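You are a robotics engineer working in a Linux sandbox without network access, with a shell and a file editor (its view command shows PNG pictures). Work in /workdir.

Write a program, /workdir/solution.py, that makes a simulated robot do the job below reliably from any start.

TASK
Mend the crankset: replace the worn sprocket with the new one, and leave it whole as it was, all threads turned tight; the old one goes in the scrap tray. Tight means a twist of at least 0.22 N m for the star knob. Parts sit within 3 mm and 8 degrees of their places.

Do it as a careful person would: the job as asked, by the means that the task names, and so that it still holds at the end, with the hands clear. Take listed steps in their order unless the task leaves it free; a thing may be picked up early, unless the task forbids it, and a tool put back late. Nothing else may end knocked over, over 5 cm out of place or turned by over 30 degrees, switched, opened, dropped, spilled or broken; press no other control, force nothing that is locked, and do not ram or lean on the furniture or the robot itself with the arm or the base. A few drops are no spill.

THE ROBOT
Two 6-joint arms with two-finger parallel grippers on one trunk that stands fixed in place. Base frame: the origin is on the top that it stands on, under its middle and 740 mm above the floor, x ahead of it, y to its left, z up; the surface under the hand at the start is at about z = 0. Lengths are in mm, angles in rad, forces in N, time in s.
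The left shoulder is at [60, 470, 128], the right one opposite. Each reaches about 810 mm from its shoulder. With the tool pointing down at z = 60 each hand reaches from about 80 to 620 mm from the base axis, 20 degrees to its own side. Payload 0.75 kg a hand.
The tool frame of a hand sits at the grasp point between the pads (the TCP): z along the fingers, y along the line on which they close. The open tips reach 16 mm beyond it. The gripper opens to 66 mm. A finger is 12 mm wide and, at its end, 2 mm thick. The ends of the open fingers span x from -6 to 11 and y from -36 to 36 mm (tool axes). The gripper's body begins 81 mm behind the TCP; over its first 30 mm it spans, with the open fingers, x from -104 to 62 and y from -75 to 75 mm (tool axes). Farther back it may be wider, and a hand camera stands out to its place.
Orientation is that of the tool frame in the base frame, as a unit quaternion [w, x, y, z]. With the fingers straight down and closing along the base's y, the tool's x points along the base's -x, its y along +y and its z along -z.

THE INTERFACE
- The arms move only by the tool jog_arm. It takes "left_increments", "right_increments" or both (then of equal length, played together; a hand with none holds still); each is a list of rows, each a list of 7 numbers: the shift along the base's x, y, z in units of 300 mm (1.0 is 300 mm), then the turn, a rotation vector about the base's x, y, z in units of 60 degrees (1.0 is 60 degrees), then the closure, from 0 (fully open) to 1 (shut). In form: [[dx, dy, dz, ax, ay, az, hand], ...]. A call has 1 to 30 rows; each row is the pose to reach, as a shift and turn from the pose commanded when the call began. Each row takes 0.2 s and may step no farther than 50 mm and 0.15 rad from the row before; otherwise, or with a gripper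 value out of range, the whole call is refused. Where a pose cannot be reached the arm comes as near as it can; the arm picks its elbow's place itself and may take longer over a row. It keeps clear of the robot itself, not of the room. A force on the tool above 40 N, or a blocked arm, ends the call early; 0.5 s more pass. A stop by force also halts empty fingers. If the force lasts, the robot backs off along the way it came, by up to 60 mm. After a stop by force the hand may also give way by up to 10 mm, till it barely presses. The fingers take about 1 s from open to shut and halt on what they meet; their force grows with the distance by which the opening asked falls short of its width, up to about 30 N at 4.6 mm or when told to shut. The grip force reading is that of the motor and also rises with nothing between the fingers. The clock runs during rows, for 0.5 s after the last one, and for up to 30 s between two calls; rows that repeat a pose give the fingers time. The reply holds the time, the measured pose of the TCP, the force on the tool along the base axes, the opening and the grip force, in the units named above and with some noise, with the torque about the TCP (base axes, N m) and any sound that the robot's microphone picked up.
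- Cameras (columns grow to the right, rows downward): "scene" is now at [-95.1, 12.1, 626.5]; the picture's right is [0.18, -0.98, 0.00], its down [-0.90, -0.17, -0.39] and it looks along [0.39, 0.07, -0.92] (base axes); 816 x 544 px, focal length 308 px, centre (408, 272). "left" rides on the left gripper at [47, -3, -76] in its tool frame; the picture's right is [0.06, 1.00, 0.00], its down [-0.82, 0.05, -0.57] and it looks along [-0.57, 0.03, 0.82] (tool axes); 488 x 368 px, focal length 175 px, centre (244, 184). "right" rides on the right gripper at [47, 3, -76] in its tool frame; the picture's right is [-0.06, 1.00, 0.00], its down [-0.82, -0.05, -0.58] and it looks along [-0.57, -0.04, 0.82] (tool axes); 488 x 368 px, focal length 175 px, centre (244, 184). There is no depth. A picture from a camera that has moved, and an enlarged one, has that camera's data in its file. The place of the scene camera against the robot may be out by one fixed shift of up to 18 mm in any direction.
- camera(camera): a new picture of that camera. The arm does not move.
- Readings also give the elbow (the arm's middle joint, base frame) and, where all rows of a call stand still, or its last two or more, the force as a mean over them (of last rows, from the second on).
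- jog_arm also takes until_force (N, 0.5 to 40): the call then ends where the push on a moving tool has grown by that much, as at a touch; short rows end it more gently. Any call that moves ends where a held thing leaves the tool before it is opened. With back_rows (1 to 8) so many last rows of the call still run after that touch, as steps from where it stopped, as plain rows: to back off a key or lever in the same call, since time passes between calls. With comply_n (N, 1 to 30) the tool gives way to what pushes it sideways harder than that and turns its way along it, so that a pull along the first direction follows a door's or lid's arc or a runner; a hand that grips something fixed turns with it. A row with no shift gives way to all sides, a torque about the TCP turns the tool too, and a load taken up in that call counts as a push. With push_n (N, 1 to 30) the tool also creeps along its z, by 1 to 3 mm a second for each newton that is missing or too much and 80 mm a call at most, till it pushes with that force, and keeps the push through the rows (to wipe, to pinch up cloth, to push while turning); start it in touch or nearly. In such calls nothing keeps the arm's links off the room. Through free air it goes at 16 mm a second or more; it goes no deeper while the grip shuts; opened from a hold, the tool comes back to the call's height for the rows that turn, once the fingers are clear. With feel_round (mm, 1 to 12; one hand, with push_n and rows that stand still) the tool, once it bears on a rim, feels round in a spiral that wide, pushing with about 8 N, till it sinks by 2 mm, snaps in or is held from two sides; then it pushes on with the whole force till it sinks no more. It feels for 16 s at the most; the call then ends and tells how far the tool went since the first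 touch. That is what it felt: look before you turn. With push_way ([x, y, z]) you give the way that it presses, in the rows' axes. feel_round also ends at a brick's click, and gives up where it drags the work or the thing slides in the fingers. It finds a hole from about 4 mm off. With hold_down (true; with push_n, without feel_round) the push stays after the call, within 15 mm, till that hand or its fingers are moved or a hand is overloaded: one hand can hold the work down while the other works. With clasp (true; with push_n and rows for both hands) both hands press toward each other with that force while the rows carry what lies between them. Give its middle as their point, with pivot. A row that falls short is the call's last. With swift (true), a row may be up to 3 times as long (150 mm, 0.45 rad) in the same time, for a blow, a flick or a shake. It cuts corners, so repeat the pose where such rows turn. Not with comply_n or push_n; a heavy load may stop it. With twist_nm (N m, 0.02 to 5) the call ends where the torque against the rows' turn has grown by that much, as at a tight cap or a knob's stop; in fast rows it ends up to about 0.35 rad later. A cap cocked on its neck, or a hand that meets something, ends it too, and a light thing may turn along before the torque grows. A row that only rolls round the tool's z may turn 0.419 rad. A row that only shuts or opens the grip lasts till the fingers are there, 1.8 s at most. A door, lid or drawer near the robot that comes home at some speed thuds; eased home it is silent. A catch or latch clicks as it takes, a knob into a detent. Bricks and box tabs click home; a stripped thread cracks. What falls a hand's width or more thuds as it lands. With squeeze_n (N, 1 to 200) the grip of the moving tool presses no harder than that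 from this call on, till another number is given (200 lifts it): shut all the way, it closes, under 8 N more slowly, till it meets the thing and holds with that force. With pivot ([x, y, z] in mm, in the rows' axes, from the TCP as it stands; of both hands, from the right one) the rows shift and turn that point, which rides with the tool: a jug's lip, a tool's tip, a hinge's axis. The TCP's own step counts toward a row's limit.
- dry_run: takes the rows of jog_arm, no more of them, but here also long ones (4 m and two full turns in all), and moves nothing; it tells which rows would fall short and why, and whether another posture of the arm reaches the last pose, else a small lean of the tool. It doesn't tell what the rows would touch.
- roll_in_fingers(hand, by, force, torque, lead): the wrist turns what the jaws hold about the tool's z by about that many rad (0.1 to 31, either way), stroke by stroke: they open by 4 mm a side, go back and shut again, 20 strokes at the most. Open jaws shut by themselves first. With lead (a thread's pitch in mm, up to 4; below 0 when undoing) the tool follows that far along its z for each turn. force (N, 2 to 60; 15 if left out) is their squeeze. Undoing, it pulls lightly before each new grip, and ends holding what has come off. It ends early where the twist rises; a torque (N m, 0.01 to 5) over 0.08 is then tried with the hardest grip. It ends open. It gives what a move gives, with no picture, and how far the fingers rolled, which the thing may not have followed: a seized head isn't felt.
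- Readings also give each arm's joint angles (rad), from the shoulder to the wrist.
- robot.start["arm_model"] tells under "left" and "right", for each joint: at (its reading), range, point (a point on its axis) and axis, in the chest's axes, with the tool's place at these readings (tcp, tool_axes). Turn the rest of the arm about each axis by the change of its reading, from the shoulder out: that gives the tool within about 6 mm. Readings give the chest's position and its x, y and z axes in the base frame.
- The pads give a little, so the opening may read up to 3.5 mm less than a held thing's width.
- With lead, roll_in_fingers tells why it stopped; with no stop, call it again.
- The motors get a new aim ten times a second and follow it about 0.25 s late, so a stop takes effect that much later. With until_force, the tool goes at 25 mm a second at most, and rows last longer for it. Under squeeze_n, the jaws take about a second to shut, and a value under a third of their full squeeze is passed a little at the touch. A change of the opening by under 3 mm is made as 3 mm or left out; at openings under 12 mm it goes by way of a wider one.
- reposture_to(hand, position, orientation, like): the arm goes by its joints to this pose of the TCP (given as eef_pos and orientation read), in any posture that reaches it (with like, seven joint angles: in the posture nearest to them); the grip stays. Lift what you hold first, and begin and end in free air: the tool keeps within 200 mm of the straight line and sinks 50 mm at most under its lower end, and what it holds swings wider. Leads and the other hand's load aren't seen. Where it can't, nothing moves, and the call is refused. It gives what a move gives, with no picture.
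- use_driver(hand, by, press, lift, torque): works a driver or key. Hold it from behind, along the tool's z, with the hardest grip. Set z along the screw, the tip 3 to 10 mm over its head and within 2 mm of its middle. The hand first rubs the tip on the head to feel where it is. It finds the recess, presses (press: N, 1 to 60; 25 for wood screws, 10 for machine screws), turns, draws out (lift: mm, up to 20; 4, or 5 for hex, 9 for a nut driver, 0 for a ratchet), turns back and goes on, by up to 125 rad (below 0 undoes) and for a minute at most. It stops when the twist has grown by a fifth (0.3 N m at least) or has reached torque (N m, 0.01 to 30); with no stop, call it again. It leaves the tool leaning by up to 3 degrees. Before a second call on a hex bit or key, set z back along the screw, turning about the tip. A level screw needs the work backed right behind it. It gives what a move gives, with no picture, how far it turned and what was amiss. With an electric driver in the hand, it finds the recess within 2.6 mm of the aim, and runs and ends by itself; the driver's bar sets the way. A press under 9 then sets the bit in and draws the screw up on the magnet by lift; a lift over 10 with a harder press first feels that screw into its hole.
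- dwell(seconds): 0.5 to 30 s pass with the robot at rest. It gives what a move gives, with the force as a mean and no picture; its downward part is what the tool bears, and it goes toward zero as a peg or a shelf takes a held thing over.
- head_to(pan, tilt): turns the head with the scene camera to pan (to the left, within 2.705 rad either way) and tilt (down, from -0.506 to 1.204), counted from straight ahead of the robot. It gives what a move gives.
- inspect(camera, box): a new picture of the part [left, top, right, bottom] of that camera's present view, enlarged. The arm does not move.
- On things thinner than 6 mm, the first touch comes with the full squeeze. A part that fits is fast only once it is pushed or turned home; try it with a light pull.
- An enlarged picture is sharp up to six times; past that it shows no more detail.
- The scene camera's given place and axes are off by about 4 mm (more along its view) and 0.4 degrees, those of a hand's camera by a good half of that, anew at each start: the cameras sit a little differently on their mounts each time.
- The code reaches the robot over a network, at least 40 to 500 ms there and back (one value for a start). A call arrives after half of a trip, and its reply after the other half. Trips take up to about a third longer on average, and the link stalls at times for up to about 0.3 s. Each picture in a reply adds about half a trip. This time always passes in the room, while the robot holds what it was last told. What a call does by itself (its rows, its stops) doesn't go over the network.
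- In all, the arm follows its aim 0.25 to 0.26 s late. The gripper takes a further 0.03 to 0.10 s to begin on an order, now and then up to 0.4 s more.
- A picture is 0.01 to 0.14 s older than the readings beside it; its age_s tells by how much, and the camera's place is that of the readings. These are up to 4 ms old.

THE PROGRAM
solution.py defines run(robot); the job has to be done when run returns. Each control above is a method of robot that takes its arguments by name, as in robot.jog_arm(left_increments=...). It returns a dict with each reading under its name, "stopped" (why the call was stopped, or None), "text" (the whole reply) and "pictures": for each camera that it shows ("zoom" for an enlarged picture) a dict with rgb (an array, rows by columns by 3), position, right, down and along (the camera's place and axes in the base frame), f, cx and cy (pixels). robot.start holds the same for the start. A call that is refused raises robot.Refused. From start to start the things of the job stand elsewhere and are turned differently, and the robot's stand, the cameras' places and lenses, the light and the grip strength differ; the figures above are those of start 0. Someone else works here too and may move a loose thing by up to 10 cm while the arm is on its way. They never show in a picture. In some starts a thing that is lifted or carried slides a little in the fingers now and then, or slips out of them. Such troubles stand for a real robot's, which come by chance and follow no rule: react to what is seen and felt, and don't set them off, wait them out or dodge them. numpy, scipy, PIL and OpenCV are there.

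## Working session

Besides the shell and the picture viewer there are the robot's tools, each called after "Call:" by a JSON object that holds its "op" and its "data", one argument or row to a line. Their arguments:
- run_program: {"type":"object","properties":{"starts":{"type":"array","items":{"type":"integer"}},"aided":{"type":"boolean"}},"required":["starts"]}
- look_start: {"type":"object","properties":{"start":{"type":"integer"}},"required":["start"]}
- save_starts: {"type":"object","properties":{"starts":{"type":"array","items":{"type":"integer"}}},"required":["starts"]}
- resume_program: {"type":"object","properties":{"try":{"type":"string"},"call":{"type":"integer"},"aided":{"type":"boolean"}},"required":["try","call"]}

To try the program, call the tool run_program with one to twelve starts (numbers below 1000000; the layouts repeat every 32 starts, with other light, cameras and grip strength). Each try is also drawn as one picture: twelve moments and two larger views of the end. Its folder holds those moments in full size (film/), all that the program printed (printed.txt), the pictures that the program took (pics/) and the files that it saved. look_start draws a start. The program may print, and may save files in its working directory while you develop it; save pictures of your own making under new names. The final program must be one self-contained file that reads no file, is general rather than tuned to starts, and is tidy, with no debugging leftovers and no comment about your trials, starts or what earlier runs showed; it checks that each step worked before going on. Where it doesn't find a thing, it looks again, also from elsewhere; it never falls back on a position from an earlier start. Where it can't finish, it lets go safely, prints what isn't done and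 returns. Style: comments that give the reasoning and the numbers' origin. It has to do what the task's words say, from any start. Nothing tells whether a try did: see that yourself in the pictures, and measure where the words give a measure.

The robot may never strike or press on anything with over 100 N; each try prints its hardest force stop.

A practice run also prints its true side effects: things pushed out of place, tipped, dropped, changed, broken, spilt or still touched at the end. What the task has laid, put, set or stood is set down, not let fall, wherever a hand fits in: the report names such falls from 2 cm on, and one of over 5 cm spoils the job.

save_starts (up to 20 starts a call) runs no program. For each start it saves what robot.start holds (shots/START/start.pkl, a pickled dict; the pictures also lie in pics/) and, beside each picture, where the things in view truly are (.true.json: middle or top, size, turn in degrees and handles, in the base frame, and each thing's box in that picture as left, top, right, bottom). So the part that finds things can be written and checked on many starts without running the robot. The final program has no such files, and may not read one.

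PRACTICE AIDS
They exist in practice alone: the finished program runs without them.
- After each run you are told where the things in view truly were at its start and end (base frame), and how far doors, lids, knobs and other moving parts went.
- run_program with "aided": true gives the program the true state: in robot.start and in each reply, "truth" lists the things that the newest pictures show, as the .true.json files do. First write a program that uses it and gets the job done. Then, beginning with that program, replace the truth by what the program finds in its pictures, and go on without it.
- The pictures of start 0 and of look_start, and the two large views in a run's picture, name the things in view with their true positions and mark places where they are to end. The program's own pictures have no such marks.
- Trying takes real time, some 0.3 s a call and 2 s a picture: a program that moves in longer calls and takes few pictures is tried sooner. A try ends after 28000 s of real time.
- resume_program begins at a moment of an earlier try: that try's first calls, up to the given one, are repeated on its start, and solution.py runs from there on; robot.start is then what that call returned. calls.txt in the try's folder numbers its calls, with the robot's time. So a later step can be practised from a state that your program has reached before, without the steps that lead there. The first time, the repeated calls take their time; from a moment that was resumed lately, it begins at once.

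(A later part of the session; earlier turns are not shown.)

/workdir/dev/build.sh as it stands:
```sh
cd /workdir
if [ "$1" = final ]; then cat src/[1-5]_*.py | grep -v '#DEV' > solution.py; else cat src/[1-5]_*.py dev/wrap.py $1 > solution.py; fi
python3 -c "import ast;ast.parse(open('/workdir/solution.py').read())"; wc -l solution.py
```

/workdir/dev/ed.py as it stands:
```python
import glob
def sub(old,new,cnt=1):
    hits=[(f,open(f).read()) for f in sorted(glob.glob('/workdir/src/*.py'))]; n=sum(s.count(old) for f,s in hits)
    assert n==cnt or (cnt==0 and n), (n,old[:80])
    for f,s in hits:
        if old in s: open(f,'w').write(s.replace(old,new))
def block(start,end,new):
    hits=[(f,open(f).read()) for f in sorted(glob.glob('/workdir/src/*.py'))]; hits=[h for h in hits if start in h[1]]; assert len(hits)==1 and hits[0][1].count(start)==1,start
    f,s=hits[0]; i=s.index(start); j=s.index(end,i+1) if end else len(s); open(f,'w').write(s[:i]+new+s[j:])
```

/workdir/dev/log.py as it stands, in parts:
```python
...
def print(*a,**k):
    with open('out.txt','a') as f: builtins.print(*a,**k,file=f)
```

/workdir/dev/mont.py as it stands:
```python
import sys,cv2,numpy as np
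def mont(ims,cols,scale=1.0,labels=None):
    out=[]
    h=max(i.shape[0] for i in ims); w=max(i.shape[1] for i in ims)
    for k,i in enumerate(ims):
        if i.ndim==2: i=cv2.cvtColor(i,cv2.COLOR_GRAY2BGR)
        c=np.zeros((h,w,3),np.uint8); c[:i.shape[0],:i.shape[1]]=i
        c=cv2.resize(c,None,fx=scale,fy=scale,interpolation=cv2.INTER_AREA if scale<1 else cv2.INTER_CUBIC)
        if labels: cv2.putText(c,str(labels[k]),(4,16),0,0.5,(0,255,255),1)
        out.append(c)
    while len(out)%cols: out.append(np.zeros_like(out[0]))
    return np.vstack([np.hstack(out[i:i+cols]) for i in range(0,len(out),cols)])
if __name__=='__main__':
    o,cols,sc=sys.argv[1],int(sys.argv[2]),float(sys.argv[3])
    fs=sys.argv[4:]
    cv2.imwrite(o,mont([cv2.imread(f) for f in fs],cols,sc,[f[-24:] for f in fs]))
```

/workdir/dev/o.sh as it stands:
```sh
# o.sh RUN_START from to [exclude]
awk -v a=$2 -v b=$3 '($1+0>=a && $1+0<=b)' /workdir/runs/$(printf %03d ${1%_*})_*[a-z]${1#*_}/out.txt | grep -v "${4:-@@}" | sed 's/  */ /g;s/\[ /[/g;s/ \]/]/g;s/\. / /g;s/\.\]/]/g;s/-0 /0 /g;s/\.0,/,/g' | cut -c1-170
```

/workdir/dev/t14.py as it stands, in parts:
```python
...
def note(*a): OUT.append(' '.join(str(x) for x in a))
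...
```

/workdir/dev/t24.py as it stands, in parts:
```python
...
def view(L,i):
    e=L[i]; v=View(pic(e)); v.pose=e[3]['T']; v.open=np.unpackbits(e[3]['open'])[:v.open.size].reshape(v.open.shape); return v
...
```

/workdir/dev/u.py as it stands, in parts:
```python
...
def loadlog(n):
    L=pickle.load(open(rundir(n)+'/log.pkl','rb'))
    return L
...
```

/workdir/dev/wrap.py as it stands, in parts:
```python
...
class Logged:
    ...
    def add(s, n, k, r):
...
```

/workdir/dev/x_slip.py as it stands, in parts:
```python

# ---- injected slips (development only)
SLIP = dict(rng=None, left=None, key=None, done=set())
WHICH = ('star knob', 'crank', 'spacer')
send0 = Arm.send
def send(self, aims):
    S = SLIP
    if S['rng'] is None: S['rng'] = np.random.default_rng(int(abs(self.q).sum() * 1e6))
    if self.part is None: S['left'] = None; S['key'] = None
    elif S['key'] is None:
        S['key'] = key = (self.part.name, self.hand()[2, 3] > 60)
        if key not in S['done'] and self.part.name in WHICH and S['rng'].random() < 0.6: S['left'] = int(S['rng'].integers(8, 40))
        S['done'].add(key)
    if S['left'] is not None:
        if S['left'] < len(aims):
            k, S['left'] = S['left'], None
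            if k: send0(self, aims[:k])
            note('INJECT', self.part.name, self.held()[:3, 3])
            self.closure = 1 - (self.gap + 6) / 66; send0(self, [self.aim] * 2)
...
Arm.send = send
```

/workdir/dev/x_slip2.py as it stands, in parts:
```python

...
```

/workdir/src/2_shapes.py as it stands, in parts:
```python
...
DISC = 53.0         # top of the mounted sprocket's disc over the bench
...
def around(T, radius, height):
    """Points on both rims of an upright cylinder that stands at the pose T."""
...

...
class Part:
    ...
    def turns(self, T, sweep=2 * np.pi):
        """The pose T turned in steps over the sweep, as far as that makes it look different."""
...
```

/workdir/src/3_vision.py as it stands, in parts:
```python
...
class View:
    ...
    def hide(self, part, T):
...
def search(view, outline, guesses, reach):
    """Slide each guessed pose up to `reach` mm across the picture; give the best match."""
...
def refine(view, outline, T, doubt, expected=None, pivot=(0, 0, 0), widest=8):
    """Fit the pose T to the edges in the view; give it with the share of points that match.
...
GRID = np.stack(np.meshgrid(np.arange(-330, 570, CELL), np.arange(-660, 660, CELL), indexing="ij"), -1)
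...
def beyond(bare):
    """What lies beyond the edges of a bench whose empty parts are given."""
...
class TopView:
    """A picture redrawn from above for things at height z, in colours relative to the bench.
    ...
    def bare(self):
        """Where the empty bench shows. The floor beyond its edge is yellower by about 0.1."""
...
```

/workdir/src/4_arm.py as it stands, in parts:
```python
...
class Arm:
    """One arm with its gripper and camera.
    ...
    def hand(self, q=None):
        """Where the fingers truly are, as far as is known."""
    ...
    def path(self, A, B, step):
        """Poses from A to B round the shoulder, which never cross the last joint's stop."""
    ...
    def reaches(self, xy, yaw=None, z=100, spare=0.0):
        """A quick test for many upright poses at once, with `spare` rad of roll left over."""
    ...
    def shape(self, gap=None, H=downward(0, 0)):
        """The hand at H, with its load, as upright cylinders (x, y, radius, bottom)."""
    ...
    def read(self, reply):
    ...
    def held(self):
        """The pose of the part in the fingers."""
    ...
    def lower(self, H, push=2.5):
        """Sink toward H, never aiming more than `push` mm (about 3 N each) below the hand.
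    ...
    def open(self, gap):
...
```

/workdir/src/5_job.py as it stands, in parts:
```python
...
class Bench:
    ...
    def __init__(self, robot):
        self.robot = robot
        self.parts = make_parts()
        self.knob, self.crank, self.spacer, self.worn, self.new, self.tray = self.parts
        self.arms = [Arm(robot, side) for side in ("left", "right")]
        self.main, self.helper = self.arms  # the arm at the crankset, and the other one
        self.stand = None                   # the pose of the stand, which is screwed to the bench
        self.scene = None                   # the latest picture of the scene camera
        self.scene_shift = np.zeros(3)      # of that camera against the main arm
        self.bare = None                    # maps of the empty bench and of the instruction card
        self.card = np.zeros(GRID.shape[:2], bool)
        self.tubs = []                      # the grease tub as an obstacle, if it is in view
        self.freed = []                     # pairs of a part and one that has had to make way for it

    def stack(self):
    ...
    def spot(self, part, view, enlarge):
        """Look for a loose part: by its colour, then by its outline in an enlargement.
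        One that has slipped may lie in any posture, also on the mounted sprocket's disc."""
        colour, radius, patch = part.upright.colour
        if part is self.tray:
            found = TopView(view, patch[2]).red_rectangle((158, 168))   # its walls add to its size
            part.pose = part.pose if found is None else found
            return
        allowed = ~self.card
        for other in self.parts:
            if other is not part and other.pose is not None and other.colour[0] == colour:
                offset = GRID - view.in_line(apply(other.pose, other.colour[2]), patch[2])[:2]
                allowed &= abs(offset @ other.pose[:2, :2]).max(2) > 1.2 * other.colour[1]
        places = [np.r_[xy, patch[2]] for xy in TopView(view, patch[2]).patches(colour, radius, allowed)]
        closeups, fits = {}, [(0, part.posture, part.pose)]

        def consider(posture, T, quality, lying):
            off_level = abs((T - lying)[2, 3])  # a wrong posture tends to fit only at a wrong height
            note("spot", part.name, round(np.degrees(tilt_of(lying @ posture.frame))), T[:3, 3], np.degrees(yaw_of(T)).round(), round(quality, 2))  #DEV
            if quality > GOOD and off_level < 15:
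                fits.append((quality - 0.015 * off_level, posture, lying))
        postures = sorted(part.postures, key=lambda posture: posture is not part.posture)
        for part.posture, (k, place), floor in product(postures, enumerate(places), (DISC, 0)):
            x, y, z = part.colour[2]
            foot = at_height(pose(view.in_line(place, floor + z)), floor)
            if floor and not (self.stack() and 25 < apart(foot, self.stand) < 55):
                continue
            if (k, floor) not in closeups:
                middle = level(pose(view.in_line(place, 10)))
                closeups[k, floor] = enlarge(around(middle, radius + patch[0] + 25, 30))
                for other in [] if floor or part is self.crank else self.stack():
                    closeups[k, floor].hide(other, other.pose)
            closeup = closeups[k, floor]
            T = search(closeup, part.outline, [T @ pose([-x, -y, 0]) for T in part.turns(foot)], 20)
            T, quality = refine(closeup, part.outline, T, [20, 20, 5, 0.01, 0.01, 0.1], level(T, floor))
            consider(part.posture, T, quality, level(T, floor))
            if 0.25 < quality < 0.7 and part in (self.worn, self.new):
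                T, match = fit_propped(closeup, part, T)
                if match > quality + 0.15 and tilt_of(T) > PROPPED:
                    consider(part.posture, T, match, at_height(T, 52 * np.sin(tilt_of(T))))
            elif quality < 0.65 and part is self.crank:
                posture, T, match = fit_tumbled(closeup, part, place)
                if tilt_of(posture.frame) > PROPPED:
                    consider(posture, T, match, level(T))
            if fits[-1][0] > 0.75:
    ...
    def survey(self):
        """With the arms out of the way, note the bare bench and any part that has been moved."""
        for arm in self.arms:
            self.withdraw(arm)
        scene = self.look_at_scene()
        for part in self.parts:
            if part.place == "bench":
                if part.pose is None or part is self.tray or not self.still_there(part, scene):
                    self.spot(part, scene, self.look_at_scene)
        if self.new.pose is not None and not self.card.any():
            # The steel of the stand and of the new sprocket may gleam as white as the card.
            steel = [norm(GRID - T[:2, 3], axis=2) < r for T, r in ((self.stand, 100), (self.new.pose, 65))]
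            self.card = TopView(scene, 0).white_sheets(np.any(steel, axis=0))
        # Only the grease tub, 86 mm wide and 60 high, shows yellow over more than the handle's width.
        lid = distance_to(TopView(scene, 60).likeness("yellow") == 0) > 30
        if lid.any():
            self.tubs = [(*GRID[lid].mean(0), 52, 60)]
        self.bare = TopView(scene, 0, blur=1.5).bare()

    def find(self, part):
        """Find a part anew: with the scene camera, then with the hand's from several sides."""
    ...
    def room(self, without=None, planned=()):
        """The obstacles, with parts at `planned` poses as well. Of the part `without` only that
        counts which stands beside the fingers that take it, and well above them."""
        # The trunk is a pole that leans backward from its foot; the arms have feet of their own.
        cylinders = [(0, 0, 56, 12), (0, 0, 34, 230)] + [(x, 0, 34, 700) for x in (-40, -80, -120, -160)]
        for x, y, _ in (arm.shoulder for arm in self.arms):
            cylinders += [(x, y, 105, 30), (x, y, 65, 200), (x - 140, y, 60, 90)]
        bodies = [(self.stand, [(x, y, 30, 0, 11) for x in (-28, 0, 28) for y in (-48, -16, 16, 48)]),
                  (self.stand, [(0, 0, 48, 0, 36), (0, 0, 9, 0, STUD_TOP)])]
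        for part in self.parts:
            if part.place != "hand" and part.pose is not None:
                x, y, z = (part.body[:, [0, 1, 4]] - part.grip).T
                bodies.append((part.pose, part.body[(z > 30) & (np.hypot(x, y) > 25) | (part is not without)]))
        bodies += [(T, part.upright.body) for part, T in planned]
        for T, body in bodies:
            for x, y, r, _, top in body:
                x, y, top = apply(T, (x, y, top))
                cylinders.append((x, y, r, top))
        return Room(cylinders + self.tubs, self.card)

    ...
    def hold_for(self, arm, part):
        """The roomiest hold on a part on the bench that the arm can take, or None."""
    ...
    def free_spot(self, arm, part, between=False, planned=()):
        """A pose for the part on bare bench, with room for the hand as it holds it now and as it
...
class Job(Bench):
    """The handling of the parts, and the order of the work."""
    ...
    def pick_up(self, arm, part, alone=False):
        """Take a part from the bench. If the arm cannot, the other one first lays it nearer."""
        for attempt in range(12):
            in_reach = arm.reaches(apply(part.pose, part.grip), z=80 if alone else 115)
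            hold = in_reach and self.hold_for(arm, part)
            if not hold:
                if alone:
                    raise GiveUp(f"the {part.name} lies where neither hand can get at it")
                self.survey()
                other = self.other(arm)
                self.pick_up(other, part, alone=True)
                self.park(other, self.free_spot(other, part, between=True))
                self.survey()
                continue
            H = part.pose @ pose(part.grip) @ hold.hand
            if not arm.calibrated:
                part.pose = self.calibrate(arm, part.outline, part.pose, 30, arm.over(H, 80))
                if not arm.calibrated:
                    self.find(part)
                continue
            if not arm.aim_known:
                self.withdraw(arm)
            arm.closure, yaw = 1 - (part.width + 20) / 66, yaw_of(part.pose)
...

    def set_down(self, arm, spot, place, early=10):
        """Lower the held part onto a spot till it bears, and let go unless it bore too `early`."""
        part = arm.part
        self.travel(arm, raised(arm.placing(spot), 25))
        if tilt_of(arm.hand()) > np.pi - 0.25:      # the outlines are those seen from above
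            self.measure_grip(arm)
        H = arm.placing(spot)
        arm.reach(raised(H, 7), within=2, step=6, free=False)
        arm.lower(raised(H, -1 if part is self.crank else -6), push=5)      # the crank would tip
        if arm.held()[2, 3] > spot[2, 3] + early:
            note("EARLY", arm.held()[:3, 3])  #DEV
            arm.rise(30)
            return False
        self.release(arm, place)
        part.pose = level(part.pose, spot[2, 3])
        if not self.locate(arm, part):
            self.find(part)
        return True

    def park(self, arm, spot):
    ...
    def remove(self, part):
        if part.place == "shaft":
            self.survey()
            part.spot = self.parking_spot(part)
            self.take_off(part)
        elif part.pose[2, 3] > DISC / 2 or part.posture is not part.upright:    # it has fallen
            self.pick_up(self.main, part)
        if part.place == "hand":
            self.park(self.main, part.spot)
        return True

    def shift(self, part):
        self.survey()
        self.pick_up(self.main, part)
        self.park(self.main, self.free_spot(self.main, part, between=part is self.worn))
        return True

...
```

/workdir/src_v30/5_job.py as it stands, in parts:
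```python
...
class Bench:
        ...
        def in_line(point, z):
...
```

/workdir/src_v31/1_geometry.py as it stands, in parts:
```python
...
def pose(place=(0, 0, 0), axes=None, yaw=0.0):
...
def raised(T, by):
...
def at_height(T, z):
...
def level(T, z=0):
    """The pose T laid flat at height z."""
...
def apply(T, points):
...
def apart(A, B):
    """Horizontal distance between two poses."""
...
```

View /workdir/dev/m.png

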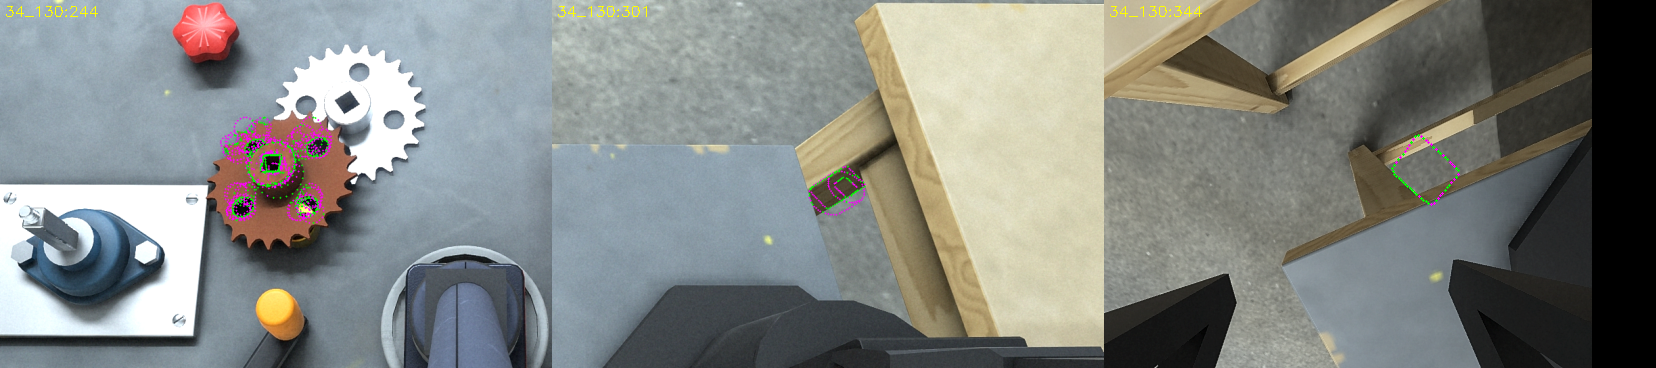

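```bash
cd /workdir && cat > /tmp/e.py <<'EOF'
import sys; sys.path.insert(0,'/workdir/dev')
from ed import *
sub("""        self.bare = None                    # maps of the empty bench and of the instruction card
        self.card = np.zeros(GRID.shape[:2], bool)
""", """        # Maps of the empty bench, of the floor that shows beyond it, and of the instruction card.
        self.bare, self.floor, self.card = np.zeros((3, *GRID.shape[:2]), bool)
""")
sub("""        allowed = ~self.card
""", """        allowed = ~(self.card | self.floor)
        if part.pose is not None:           # it may have been moved or knocked, but not far
            allowed &= norm(GRID - apply(part.pose, part.colour[2])[:2], axis=2) < 200
""")
sub("""        self.bare = TopView(scene, 0, blur=1.5).bare()
""", """        bench = TopView(scene, 0, blur=1.5)
        self.bare = bench.bare()
        self.floor = beyond(self.bare) & bench.seen
""")
sub("""        for part.posture, (k, place), floor in product(postures, enumerate(places), (DISC, 0)):
            x, y, z = part.colour[2]
            foot = at_height(pose(view.in_line(place, floor + z)), floor)
            if floor and not (self.stack() and 25 < apart(foot, self.stand) < 55):
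                continue
            if (k, floor) not in closeups:
                middle = level(pose(view.in_line(place, 10)))
                closeups[k, floor] = enlarge(around(middle, radius + patch[0] + 25, 30))
                for other in [] if floor or part is self.crank else self.stack():
                    closeups[k, floor].hide(other, other.pose)
            closeup = closeups[k, floor]
            T = search(closeup, part.outline, [T @ pose([-x, -y, 0]) for T in part.turns(foot)], 20)
            T, quality = refine(closeup, part.outline, T, [20, 20, 5, 0.01, 0.01, 0.1], level(T, floor))
            consider(part.posture, T, quality, level(T, floor))
""", """        for part.posture, (k, place), ground in product(postures, enumerate(places), (DISC, 0)):
            x, y, z = part.colour[2]
            foot = at_height(pose(view.in_line(place, ground + z)), ground)
            if ground and not (self.stack() and 25 < apart(foot, self.stand) < 55):
                continue
            if (k, ground) not in closeups:
                middle = level(pose(view.in_line(place, 10)))
                closeups[k, ground] = enlarge(around(middle, radius + patch[0] + 25, 30))
                for other in [] if ground or part is self.crank else self.stack():
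                    closeups[k, ground].hide(other, other.pose)
            closeup = closeups[k, ground]
            T = search(closeup, part.outline, [T @ pose([-x, -y, 0]) for T in part.turns(foot)], 20)
            T, quality = refine(closeup, part.outline, T, [20, 20, 5, 0.01, 0.01, 0.1], level(T, ground))
            consider(part.posture, T, quality, level(T, ground))
""")
block("""        \"\"\"Take a part from the bench. If the arm cannot""", """            H = part.pose @ pose(part.grip) @ hold.hand""", """        \"\"\"Take a part from the bench. If the arm cannot get at it, the other one first lays it
        nearer; or with `alone`, the hand stays empty.\"\"\"
        for attempt in range(12):
            in_reach = arm.reaches(apply(part.pose, part.grip), z=80 if alone else 115)
            hold = in_reach and self.hold_for(arm, part)
            if not hold:
                if alone:
                    return
                self.hand_over(self.other(arm), part)
                continue
""")
sub("""    def set_down(self, arm, spot, place, early=10):
""", """    def hand_over(self, arm, part):
        \"\"\"Lay a part where both arms reach it. If this arm cannot take it either, look for it anew.\"\"\"
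        self.survey()
        self.pick_up(arm, part, alone=True)
        if arm.part:
            self.park(arm, self.free_spot(arm, part, between=True))
            self.survey()
        else:
            self.find(part)

    def set_down(self, arm, spot, place, early=10):
""")
block("""        elif part.pose[2, 3] > DISC / 2 or part.posture is not part.upright:""", """    def shift(self""", """            self.park(self.main, part.spot)
        elif part.posture is not part.upright or apart(part.pose, part.spot) > 20:      # it has fallen
            self.shift(part)
        return True

""")
EOF
python3 /tmp/e.py; bash dev/build.sh; grep -n "def remove" -A22 src/5_job.py; awk 'length>110 && !/#DEV/ {print FILENAME": "FNR": "length}' src/*.py
```

```text
2029 solution.py
737:    def remove(self, part):
738-        if part.place == "shaft":
739-            self.survey()
740-            part.spot = self.parking_spot(part)
741-            self.take_off(part)
742-            self.park(self.main, part.spot)
743-        elif part.posture is not part.upright or apart(part.pose, part.spot) > 20:      # it has fallen
744-            self.shift(part)
745-        return True
746-
747-    def shift(self, part):
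748-        self.survey()
749-        self.pick_up(self.main, part)
750-        self.park(self.main, self.free_spot(self.main, part, between=part is self.worn))
751-        return True
752-
753-    def make_room(self, part, other):
754-        """Put in the steps to shift the other away. If that is the mounted crank, the part itself
755-        is shifted while the crank is off."""
756-        if other.place == "bench":
757-            self.steps[:0] = [(self.shift, other)]
758-        else:
759-            above = [top for top in (self.knob, self.crank) if top.place == "shaft"]
src/5_job.py: 287: 111
```

```bash
cd /workdir && cat > /tmp/e.py <<'EOF'
import sys; sys.path.insert(0,'/workdir/dev')
from ed import *
sub("""                bodies.append((part.pose, part.body[(z > 30) & (np.hypot(x, y) > 25) | (part is not without)]))
""", """                tall = (z > 30) & (np.hypot(x, y) > 25)
                bodies.append((part.pose, part.body[tall] if part is without else part.body))
""")
EOF
python3 /tmp/e.py; bash dev/build.sh
```

```text
2030 solution.py
```

Call:
{"op": "run_program", "data": {
  "starts": [130,134,135,136,137,138,139,140,141,142,143,144],
  "aided": true
}}

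```text
start 130: the program ran to its end; ended at 971 s after 584 calls; force stops 0; side effects: none; picture: runs/035_start130/film.png
truly, at the start (base frame, mm): new sprocket middle [154.0, 80.0, 11.0], turned -145.0 degrees; shaft spacer middle [50.0, 240.0, 80.0], turned 90.0 degrees; crank arm middle [98.0, 240.0, 122.0], turned 0.0 degrees; star knob middle [50.0, 240.0, 119.0], turned 90.0 degrees; worn sprocket middle [50.0, 240.0, 61.0], turned 90.0 degrees; scrap tray top [70.0, -160.0, 4.0], turned 90.0 degrees
truly, at the end (base frame, mm): new sprocket middle [50.0, 240.0, 61.0], turned -180.0 degrees; shaft spacer middle [50.0, 240.0, 80.0], turned 90.0 degrees; crank arm middle [98.0, 239.0, 122.0], turned -1.0 degrees; star knob middle [50.0, 240.0, 119.0], turned -64.0 degrees; worn sprocket middle [67.0, -159.0, 15.0], turned 91.0 degrees; scrap tray top [70.0, -160.0, 4.0], turned 90.0 degrees
The new sprocket is on, the star knob is tight and the worn one is in the tray.
calls 585 time 970.7 cpu 27

start 134: the program ran to its end; ended at 859 s after 548 calls; force stops 0; side effects: none; picture: runs/035_start134/film.png
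truly, at the start (base frame, mm): new sprocket middle [152.0, 24.0, 11.0], turned 152.0 degrees; shaft spacer middle [100.0, 190.0, 80.0], turned 90.0 degrees; crank arm middle [148.0, 190.0, 122.0], turned 0.0 degrees; star knob middle [100.0, 190.0, 119.0], turned 90.0 degrees; worn sprocket middle [100.0, 190.0, 61.0], turned 90.0 degrees; scrap tray top [120.0, -210.0, 4.0], turned 90.0 degrees; scrap tray middle [120.0, -210.0, 16.0], turned 90.0 degrees
truly, at the end (base frame, mm): new sprocket middle [100.0, 190.0, 61.0], turned 180.0 degrees; shaft spacer middle [100.0, 190.0, 80.0], turned 90.0 degrees; crank arm middle [148.0, 189.0, 122.0], turned -2.0 degrees; star knob middle [100.0, 190.0, 119.0], turned -165.0 degrees; worn sprocket middle [119.0, -211.0, 15.0], turned 91.0 degrees; scrap tray top [120.0, -210.0, 4.0], turned 90.0 degrees; scrap tray middle [120.0, -210.0, 16.0], turned 90.0 degrees
The new sprocket is on, the star knob is tight and the worn one is in the tray.
calls 549 time 859.3 cpu 30

start 135: the program ran to its end; ended at 894 s after 592 calls; force stops 0; side effects: none; picture: runs/035_start135/film.png
truly, at the start (base frame, mm): new sprocket middle [230.0, 0.0, 11.0], turned -85.0 degrees; shaft spacer middle [100.0, 140.0, 80.0], turned 90.0 degrees; crank arm middle [148.0, 140.0, 122.0], turned 0.0 degrees; star knob middle [100.0, 140.0, 119.0], turned 90.0 degrees; worn sprocket middle [100.0, 140.0, 61.0], turned 90.0 degrees; scrap tray top [120.0, -260.0, 4.0], turned 90.0 degrees; scrap tray middle [120.0, -260.0, 16.0], turned 90.0 degrees
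truly, at the end (base frame, mm): new sprocket middle [100.0, 140.0, 61.0], turned -90.0 degrees; shaft spacer middle [100.0, 140.0, 80.0], turned 0.0 degrees; crank arm middle [148.0, 140.0, 122.0], turned -1.0 degrees; star knob middle [100.0, 140.0, 119.0], turned -149.0 degrees; worn sprocket middle [118.0, -261.0, 15.0], turned 89.0 degrees; scrap tray top [120.0, -260.0, 4.0], turned 90.0 degrees; scrap tray middle [120.0, -260.0, 16.0], turned 90.0 degrees
The new sprocket is on, the star knob is tight and the worn one is in the tray.
calls 593 time 894.0 cpu 29

start 136: the program ran to its end; ended at 1266 s after 725 calls; force stops 0; side effects: none; picture: runs/035_start136/film.png
truly, at the start (base frame, mm): new sprocket middle [149.0, -34.0, 11.0], turned -82.0 degrees; shaft spacer middle [150.0, -240.0, 80.0], turned -90.0 degrees; crank arm middle [102.0, -240.0, 122.0], turned -180.0 degrees; star knob middle [150.0, -240.0, 119.0], turned -90.0 degrees; worn sprocket middle [150.0, -240.0, 61.0], turned -90.0 degrees; scrap tray top [130.0, 160.0, 4.0], turned -90.0 degrees; sealed grease tub middle [520.0, -520.0, 30.0], turned -103.0 degrees
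truly, at the end (base frame, mm): new sprocket middle [150.0, -240.0, 61.0], turned -90.0 degrees; shaft spacer middle [150.0, -240.0, 80.0], turned -90.0 degrees; crank arm middle [102.0, -238.0, 122.0], turned 178.0 degrees; star knob middle [150.0, -240.0, 119.0], turned 17.0 degrees; worn sprocket middle [130.0, 160.0, 15.0], turned 177.0 degrees; scrap tray top [130.0, 159.0, 4.0], turned -90.0 degrees; sealed grease tub middle [520.0, -520.0, 30.0], turned -103.0 degrees
The new sprocket is on, the star knob is tight and the worn one is in the tray.
calls 726 time 1265.9 cpu 51

start 137: the program ran to its end; ended at 900 s after 588 calls; force stops 0; side effects: none; picture: runs/035_start137/film.png
truly, at the start (base frame, mm): new sprocket middle [154.0, 240.0, 11.0], turned -67.0 degrees; shaft spacer middle [0.0, 190.0, 80.0], turned 90.0 degrees; crank arm middle [48.0, 190.0, 122.0], turned 0.0 degrees; star knob middle [0.0, 190.0, 119.0], turned 90.0 degrees; worn sprocket middle [0.0, 190.0, 61.0], turned 90.0 degrees; scrap tray top [20.0, -210.0, 4.0], turned 90.0 degrees
truly, at the end (base frame, mm): new sprocket middle [0.0, 190.0, 61.0], turned -90.0 degrees; shaft spacer middle [0.0, 190.0, 80.0], turned 90.0 degrees; crank arm middle [48.0, 188.0, 122.0], turned -2.0 degrees; star knob middle [0.0, 190.0, 119.0], turned 92.0 degrees; worn sprocket middle [18.0, -211.0, 15.0], turned 92.0 degrees; scrap tray top [20.0, -209.0, 4.0], turned 90.0 degrees
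The new sprocket is on, the star knob is tight and the worn one is in the tray.
calls 589 time 899.5 cpu 30

start 138: the program ran to its end; ended at 985 s after 586 calls; force stops 0; side effects: none; picture: runs/035_start138/film.png
truly, at the start (base frame, mm): new sprocket middle [159.0, 72.0, 11.0], turned 16.0 degrees; shaft spacer middle [50.0, 240.0, 80.0], turned 90.0 degrees; crank arm middle [98.0, 240.0, 122.0], turned 0.0 degrees; star knob middle [50.0, 240.0, 119.0], turned 90.0 degrees; worn sprocket middle [50.0, 240.0, 61.0], turned 90.0 degrees; scrap tray top [70.0, -160.0, 4.0], turned 90.0 degrees
truly, at the end (base frame, mm): new sprocket middle [50.0, 240.0, 61.0], turned 1.0 degrees; shaft spacer middle [50.0, 240.0, 80.0], turned 90.0 degrees; crank arm middle [98.0, 239.0, 122.0], turned -2.0 degrees; star knob middle [50.0, 240.0, 119.0], turned 165.0 degrees; worn sprocket middle [67.0, -159.0, 15.0], turned 90.0 degrees; scrap tray top [70.0, -159.0, 4.0], turned 90.0 degrees
The new sprocket is on, the star knob is tight and the worn one is in the tray.
calls 587 time 984.5 cpu 27

start 139: the program ran to its end; ended at 1055 s after 569 calls; force stops 0; side effects: none; picture: runs/035_start139/film.png
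truly, at the start (base frame, mm): new sprocket middle [256.0, 109.0, 11.0], turned -153.0 degrees; shaft spacer middle [100.0, 190.0, 80.0], turned 90.0 degrees; crank arm middle [148.0, 190.0, 122.0], turned 0.0 degrees; star knob middle [100.0, 190.0, 119.0], turned 90.0 degrees; worn sprocket middle [100.0, 190.0, 61.0], turned 90.0 degrees; scrap tray top [120.0, -210.0, 4.0], turned 90.0 degrees; scrap tray middle [120.0, -210.0, 16.0], turned 90.0 degrees
truly, at the end (base frame, mm): new sprocket middle [100.0, 190.0, 61.0], turned -180.0 degrees; shaft spacer middle [100.0, 190.0, 80.0], turned 90.0 degrees; crank arm middle [148.0, 188.0, 122.0], turned -2.0 degrees; star knob middle [100.0, 190.0, 119.0], turned -148.0 degrees; worn sprocket middle [118.0, -215.0, 15.0], turned 90.0 degrees; scrap tray top [120.0, -210.0, 4.0], turned 90.0 degrees; scrap tray middle [120.0, -210.0, 16.0], turned 90.0 degrees
The new sprocket is on, the star knob is tight and the worn one is in the tray.
calls 570 time 1055.2 cpu 29

start 140: the program ran to its end; ended at 1251 s after 733 calls; force stops 0; side effects: none; picture: runs/035_start140/film.png
truly, at the start (base frame, mm): new sprocket middle [210.0, -30.0, 11.0], turned -37.0 degrees; shaft spacer middle [150.0, -240.0, 80.0], turned -90.0 degrees; crank arm middle [102.0, -240.0, 122.0], turned -180.0 degrees; star knob middle [150.0, -240.0, 119.0], turned -90.0 degrees; worn sprocket middle [150.0, -240.0, 61.0], turned -90.0 degrees; scrap tray top [130.0, 160.0, 4.0], turned -90.0 degrees; sealed grease tub middle [520.0, -520.0, 30.0], turned -103.0 degrees; leaflet middle [439.0, -108.0, 133.0], turned -99.0 degrees
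truly, at the end (base frame, mm): new sprocket middle [150.0, -240.0, 61.0], turned 0.0 degrees; shaft spacer middle [150.0, -240.0, 80.0], turned 0.0 degrees; crank arm middle [102.0, -238.0, 122.0], turned 178.0 degrees; star knob middle [150.0, -240.0, 119.0], turned 3.0 degrees; worn sprocket middle [128.0, 164.0, 15.0], turned -91.0 degrees; scrap tray top [130.0, 160.0, 4.0], turned -90.0 degrees; sealed grease tub middle [520.0, -520.0, 30.0], turned -103.0 degrees
The new sprocket is on, the star knob is tight and the worn one is in the tray.
calls 734 time 1250.7 cpu 59

start 141: the program ran to its end; ended at 894 s after 554 calls; force stops 0; side effects: none; picture: runs/035_start141/film.png
truly, at the start (base frame, mm): new sprocket middle [192.0, 0.0, 11.0], turned -111.0 degrees; shaft spacer middle [100.0, 190.0, 80.0], turned 90.0 degrees; crank arm middle [148.0, 190.0, 122.0], turned 0.0 degrees; star knob middle [100.0, 190.0, 119.0], turned 90.0 degrees; worn sprocket middle [100.0, 190.0, 61.0], turned 90.0 degrees; scrap tray top [120.0, -210.0, 4.0], turned 90.0 degrees; scrap tray middle [120.0, -210.0, 16.0], turned 90.0 degrees
truly, at the end (base frame, mm): new sprocket middle [100.0, 190.0, 61.0], turned -90.0 degrees; shaft spacer middle [100.0, 190.0, 80.0], turned 90.0 degrees; crank arm middle [148.0, 189.0, 122.0], turned -2.0 degrees; star knob middle [100.0, 190.0, 119.0], turned -152.0 degrees; worn sprocket middle [119.0, -209.0, 15.0], turned 89.0 degrees; scrap tray top [120.0, -209.0, 4.0], turned 90.0 degrees; scrap tray middle [120.0, -209.0, 16.0], turned 90.0 degrees
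The new sprocket is on, the star knob is tight and the worn one is in the tray.
calls 555 time 894.1 cpu 30

start 142: the program ran to its end; ended at 880 s after 573 calls; force stops 0; side effects: none; picture: runs/035_start142/film.png
truly, at the start (base frame, mm): new sprocket middle [133.0, 122.0, 11.0], turned -93.0 degrees; shaft spacer middle [0.0, 240.0, 80.0], turned 90.0 degrees; crank arm middle [48.0, 240.0, 122.0], turned 0.0 degrees; star knob middle [0.0, 240.0, 119.0], turned 90.0 degrees; worn sprocket middle [0.0, 240.0, 61.0], turned 90.0 degrees; scrap tray top [20.0, -160.0, 4.0], turned 90.0 degrees
truly, at the end (base frame, mm): new sprocket middle [0.0, 240.0, 61.0], turned -90.0 degrees; shaft spacer middle [0.0, 240.0, 80.0], turned 90.0 degrees; crank arm middle [48.0, 240.0, 122.0], turned -1.0 degrees; star knob middle [0.0, 240.0, 119.0], turned 147.0 degrees; worn sprocket middle [18.0, -160.0, 15.0], turned 92.0 degrees; scrap tray top [23.0, -134.0, 4.0], turned 85.0 degrees
The new sprocket is on, the star knob is tight and the worn one is in the tray.
calls 574 time 879.7 cpu 31

start 143: the program ran to its end; ended at 1093 s after 608 calls; force stops 0; side effects: none; picture: runs/035_start143/film.png
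truly, at the start (base frame, mm): new sprocket middle [23.0, -168.0, 11.0], turned -89.0 degrees; shaft spacer middle [150.0, -240.0, 80.0], turned -90.0 degrees; crank arm middle [102.0, -240.0, 122.0], turned -180.0 degrees; star knob middle [150.0, -240.0, 119.0], turned -90.0 degrees; worn sprocket middle [150.0, -240.0, 61.0], turned -90.0 degrees; scrap tray top [130.0, 160.0, 4.0], turned -90.0 degrees; sealed grease tub middle [520.0, -520.0, 30.0], turned -103.0 degrees
truly, at the end (base frame, mm): new sprocket middle [150.0, -240.0, 61.0], turned 0.0 degrees; shaft spacer middle [150.0, -240.0, 80.0], turned -91.0 degrees; crank arm middle [102.0, -239.0, 122.0], turned 178.0 degrees; star knob middle [150.0, -240.0, 119.0], turned 77.0 degrees; worn sprocket middle [128.0, 161.0, 15.0], turned -90.0 degrees; scrap tray top [130.0, 160.0, 4.0], turned -90.0 degrees; sealed grease tub middle [520.0, -520.0, 30.0], turned -103.0 degrees
The new sprocket is on, the star knob is tight and the worn one is in the tray.
calls 609 time 1092.7 cpu 51

start 144: the program ran to its end; ended at 969 s after 595 calls; force stops 0; side effects: none; picture: runs/035_start144/film.png
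truly, at the start (base frame, mm): new sprocket middle [207.0, 100.0, 11.0], turned -23.0 degrees; shaft spacer middle [100.0, 190.0, 80.0], turned 90.0 degrees; crank arm middle [148.0, 190.0, 122.0], turned 0.0 degrees; star knob middle [100.0, 190.0, 119.0], turned 90.0 degrees; worn sprocket middle [100.0, 190.0, 61.0], turned 90.0 degrees; scrap tray top [120.0, -210.0, 4.0], turned 90.0 degrees; scrap tray middle [120.0, -210.0, 16.0], turned 90.0 degrees
truly, at the end (base frame, mm): new sprocket middle [100.0, 190.0, 61.0], turned 0.0 degrees; shaft spacer middle [100.0, 190.0, 80.0], turned 90.0 degrees; crank arm middle [148.0, 189.0, 122.0], turned -2.0 degrees; star knob middle [100.0, 190.0, 119.0], turned 92.0 degrees; worn sprocket middle [118.0, -209.0, 15.0], turned 90.0 degrees; scrap tray top [120.0, -209.0, 4.0], turned 90.0 degrees; scrap tray middle [120.0, -209.0, 16.0], turned 90.0 degrees
The new sprocket is on, the star knob is tight and the worn one is in the tray.
calls 596 time 968.6 cpu 28
```

```bash
cd /workdir && cp -r src src_v35 && python3 dev/s.py 35 | cut -c1-130 | head -70; bash dev/o.sh 35_142 548 600 | cut -c1-150
```

```text
## 035_start130
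## 035_start134
   171 spot crank 0 [207.9 250.2 -1.2] 59.0 0.91
## 035_start135
   287 locate spacer [255.5 212.8 -0.2] [10.1 -18.6 -0.1 0 -0 0.3] 0.04 T[294, 302, 9.0],86,1
   290 spot spacer 0 [296.8 307.2 -1.2] -3.0 0.88
## 035_start136
   244 locate new [154.1 -33.4 -1.9] [7.9 -2.5 -1.6 -0.4 0.1 -43.1] 0.21 T[173, -15, 11.0],-82,0
   248 spot crank 0 [326.8 -404.6 4] 150.0 0.81
   312 LOST spacer [127.6 -120.3 47.6]
   322 spot crank 0 [326.9 -404.7 3.9] 150.0 0.82
   323 == fit spacer
   344 LOST spacer [130.1 -120.4 44.6]
   354 spot crank 0 [326.6 -404.5 4.3] 150.0 0.81
   356 == fit spacer
## 035_start137
## 035_start138
   237 locate worn [219.3 -37.4 -5.2] [0.8 0.5 -5.2 0.1 0.3 0.2] 0.8 T[210, -43, 11.0],89,0
## 035_start139
## 035_start140
   248 LOST new [207.3 -23.3 120]
   258 spot new 0 [209.8 -32.2 -4.6] -37.0 0.75
   261 == fit new
   277 reach 5 [-1.5 -4.1 -2.1 -0.6 0.1 0.4] [-1 -2 -0]
   302 wiggles 4 fit new sprocket
   345 SOUND heard: thud
   345 LOST spacer [225.7 -351.1 159.1]
   357 spot spacer 90 [226.4 -378.7 -2.9] 89.0 0.9
   357 == fit spacer
   359 grasp ODD 0 14 room 44.0
   385 grasp ODD 40 0 room 54.0
## 035_start141
## 035_start142
   571 locate scrap tray [21.1 -132.6 -0.2] [2.6 26.1 -0.2 0.2 0.8 -4.8] 0.96 T[23, -134, 16.0],85,0
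## 035_start143
   198 spot crank 0 [358.7 -302.1 0.8] -180.0 0.79
   228 spot crank 0 [358.7 -302.1 0.8] -180.0 0.79
   251 locate new [42.8 -186.6 -0.3] [17 -18.3 -0.1 -0.1 0.2 -19.6] 0.15 T[34, -233, 11.0],-89,0
   256 spot crank 0 [358.6 -302 0.9] -180.0 0.78
## 035_start144
   283 wiggles 2 fit new sprocket
551 reach 4 [0.5 0.1 -1.1 0.3 -0.2 -0.1] [0 -6 2]
552 shut worn sprocket 31.2 [-2 -8 2]
553 travel [8 -167 90] -0.0 z 90.0 2 12 12
555 locate scrap tray [18.7 -158.4 0.4] [-14.3 8.1 0.4 0 0.5 0.2] 0.95 T[20, -160, 16.0],90,0
555 travel [-6 -158 90] -0.0 z 92.0 2 12 12
557 locate scrap tray [17.9 -158.6 -0.5] [-0.8 -0.2 -0.5 0.2 1 0] 0.94 T[20, -160, 16.0],90,0
557 travel [10 -159 66] -0.0 z 89.0 2 12 12
559 locate scrap tray [18.5 -158.7 -0.3] [0.5 -0.1 -0.3 0 1 0.1] 0.97 T[20, -160, 16.0],90,0
559 travel [19 -159 50] -0.0 z 67.0 2 12 12
561 grip worn sprocket [1.2 0.1 -0.2 -0.1 -1.9 -0] [-0.6 -0.1 21.1] 0.83 31.2 T[18, -160, 38.0],90,0
562 reach 0 [0.2 -0.7 0.6 -0.1 0.1 -0.1] [0 1 1]
563 lower 5 [0.1 -0.3 9.9 0 0.1 -0.2] [1 1 3]
564 lower 5 [0 0.3 6.6 0.2 0.1 -0.1] [1 0 4]
565 lower 5 [-0.1 0.4 6.4 0.2 0.1 -0.1] [1 -4 12]
569 locate worn sprocket [17.5 -158.6 4.3] [-0.6 -0.1 0.6 0.2 -0.8 1.7] 0.88 T[18, -160, 15.0],92,0
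569 travel [-7 -159 90] -0.0 z 90.0 2 12 12
571 locate scrap tray [21.1 -132.6 -0.2] [2.6 26.1 -0.2 0.2 0.8 -4.8] 0.96 T[23, -134, 16.0],85,0
571 travel [295 -470 315] -102.0 z 315.0 2 12 12
```

```bash
cd /workdir/dev; python3 - <<'EOF'
from u import *
L=loadlog('35_142')
for i in range(557,573):
    r=L[i][2]
    print(i,L[i][0],r.get('time_s'),r.get('right_eef_pos'),r.get('right_wrist_force'),[(t['name'][:5],t.get('centre'),t.get('yaw')) for t in r.get('truth') or [] if 'tray' in t['name'] and 'centre' in t])
# all runs: tray displacement
import re
for d in sorted(glob.glob('/workdir/runs/0[23]*')):
    try: o=[l for l in open(d+'/out.txt') if 'locate scrap' in l]
    except: continue
    if len(o)>2:
        v=[float(x) for x in re.findall(r'\[([^\]]*)\]',o[-1])[1].split()]
        if np.hypot(v[0],v[1])>5: print(d[14:],re.findall(r'\[([^\]]*)\]',o[-1])[0],v)
EOF
cat x_tray.py | head -30
```

```text
557 camera None None None [('scrap', [20.0, -160.0, 16.0], 90.0)]
558 jog_arm 855.7 [9.8, -157.7, 67.2] [0.1, 0.8, 1.0] [('scrap', [20.0, -160.0, 16.0], 90.0)]
559 camera None None None [('scrap', [20.0, -160.0, 16.0], 90.0)]
560 jog_arm 858.0 [17.3, -157.9, 50.0] [-0.4, 0.4, 2.4] [('scrap', [20.0, -160.0, 16.0], 90.0)]
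561 inspect None None None [('scrap', [20.0, -160.0, 16.0], 90.0)]
562 jog_arm 859.8 [18.2, -157.8, 33.3] [-0.5, 0.7, 1.1] [('scrap', [20.0, -160.0, 16.0], 90.0)]
563 jog_arm 861.1 [18.1, -157.4, 29.6] [1.0, 0.7, 2.7] [('scrap', [20.0, -160.0, 16.0], 90.0)]
564 jog_arm 862.5 [18.0, -156.8, 26.3] [0.8, 0.5, 3.8] [('scrap', [20.0, -160.0, 16.0], 90.0)]
565 jog_arm 863.9 [17.9, -156.7, 26.1] [1.3, -3.6, 11.8] [('scrap', [20.0, -160.0, 16.0], 90.0)]
566 jog_arm 865.0 [17.6, -156.9, 24.2] [0.5, -2.7, 1.2] [('scrap', [23.0, -134.0, 16.0], 85.0)]
567 jog_arm 866.0 [17.6, -156.8, 24.2] [1.0, -1.0, -0.1] [('scrap', [23.0, -134.0, 16.0], 85.0)]
568 jog_arm 868.0 [17.5, -155.6, 74.1] [0.4, 0.1, -6.6] [('scrap', [23.0, -134.0, 16.0], 85.0)]
569 inspect None None None [('scrap', [23.0, -134.0, 16.0], 85.0)]
570 jog_arm 870.8 [-7.8, -157.5, 94.0] [0.7, -5.6, 0.2] [('scrap', [23.0, -134.0, 16.0], 85.0)]
571 camera None None None [('scrap', [23.0, -134.0, 16.0], 85.0)]
572 jog_arm 875.5 [194.3, -214.6, 322.1] [2.6, 6.9, 4.7] [('scrap', [23.0, -134.0, 16.0], 85.0)]
021_start51   53.5 -130.3  -36.2 [-2.9, 5.9, -15.2, 1.1, 4.0, -0.3]
022_start51   60.4 -154.4   -3.9 [-4.1, 9.1, -3.9, -0.3, 1.0, 1.6]
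024_start79 129.3 138.5   1.7 [2.9, -20.5, 1.7, -0.4, 0.9, 1.4]
028_start102  120.  -192.6   -0.6 [-3.0, 20.4, -0.6, 0.3, 0.4, 3.9]
029_start14   20.5 -133.4    0.1 [1.5, 25.9, 0.1, -0.2, 0.8, -0.9]
035_start142   21.1 -132.6   -0.2 [2.6, 26.1, -0.2, 0.2, 0.8, -4.8]

def work(self):
    """Only the tray part, with the new sprocket standing in."""
    self.prepare()
    self.scrap(self.new)
Job.work = work
```

```bash
cd /workdir && cat > /tmp/e.py <<'EOF'
import sys; sys.path.insert(0,'/workdir/dev')
from ed import *
sub("""        arm.lower(raised(H, -1 if part is self.crank else -6), push=5)      # the crank would tip
""", """        gently = part is self.crank or place == "tray"      # if pressed, the one tips and the other skids
        arm.lower(raised(H, -1 if gently else -6), push=5)
""")
EOF
python3 /tmp/e.py; diff dev/x_slip.py dev/x_slip2.py; cat > dev/x_slip3.py <<'EOF'

# ---- injected slips (development only)
SLIP = dict(rng=None, left=None, key=None, done=set())
WHICH = {'spacer': 0.8, 'worn sprocket': 0.5, 'new sprocket': 0.5}
send0 = Arm.send
def send(self, aims):
    S = SLIP
    if S['rng'] is None: S['rng'] = np.random.default_rng(int(abs(self.q).sum() * 1e6))
    if self.part is None: S['left'] = None; S['key'] = None
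    elif S['key'] is None:
        S['key'] = key = (self.part.name, self.hand()[2, 3] > 60)
        if key not in S['done'] and S['rng'].random() < WHICH.get(self.part.name, 0): S['left'] = int(S['rng'].integers(8, 24) + 10 * key[1])
        S['done'].add(key)
    if S['left'] is not None:
        if S['left'] < len(aims):
            k, S['left'] = S['left'], None
            rows = self.rows(list(aims[:k + 3])); name, = rows
            for row in rows[name][k:]: row[6] = 1 - (self.gap + 6) / 66
            try: reply = self.robot.jog_arm(**rows)
            except self.robot.Refused: return send0(self, aims)
            self.read(reply); self.aim = self.q.copy() if reply['stopped'] else aims[:k + 3][-1]
            note('INJECT', self.part.name, self.held()[:3, 3])
            self.closure = 1.0; self.aim_known = False
            return send0(self, [self.aim] * 2)
        S['left'] -= len(aims)
    return send0(self, aims)
Arm.send = send
prepare0 = Job.prepare
def prepare(self):
    prepare0(self); self.steps = self.steps[:7] + self.steps[8:]
Job.prepare = prepare
EOF
bash dev/build.sh dev/x_slip3.py
```

```text
4c4
< WHICH = ('star knob', 'crank', 'spacer')
---
> WHICH = ('worn sprocket', 'new sprocket')
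12c12
<         if key not in S['done'] and self.part.name in WHICH and S['rng'].random() < 0.6: S['left'] = int(S['rng'].integers(8, 40))
---
>         if key not in S['done'] and self.part.name in WHICH and S['rng'].random() < 0.8: S['left'] = int(S['rng'].integers(16, 40))
2062 solution.py
```

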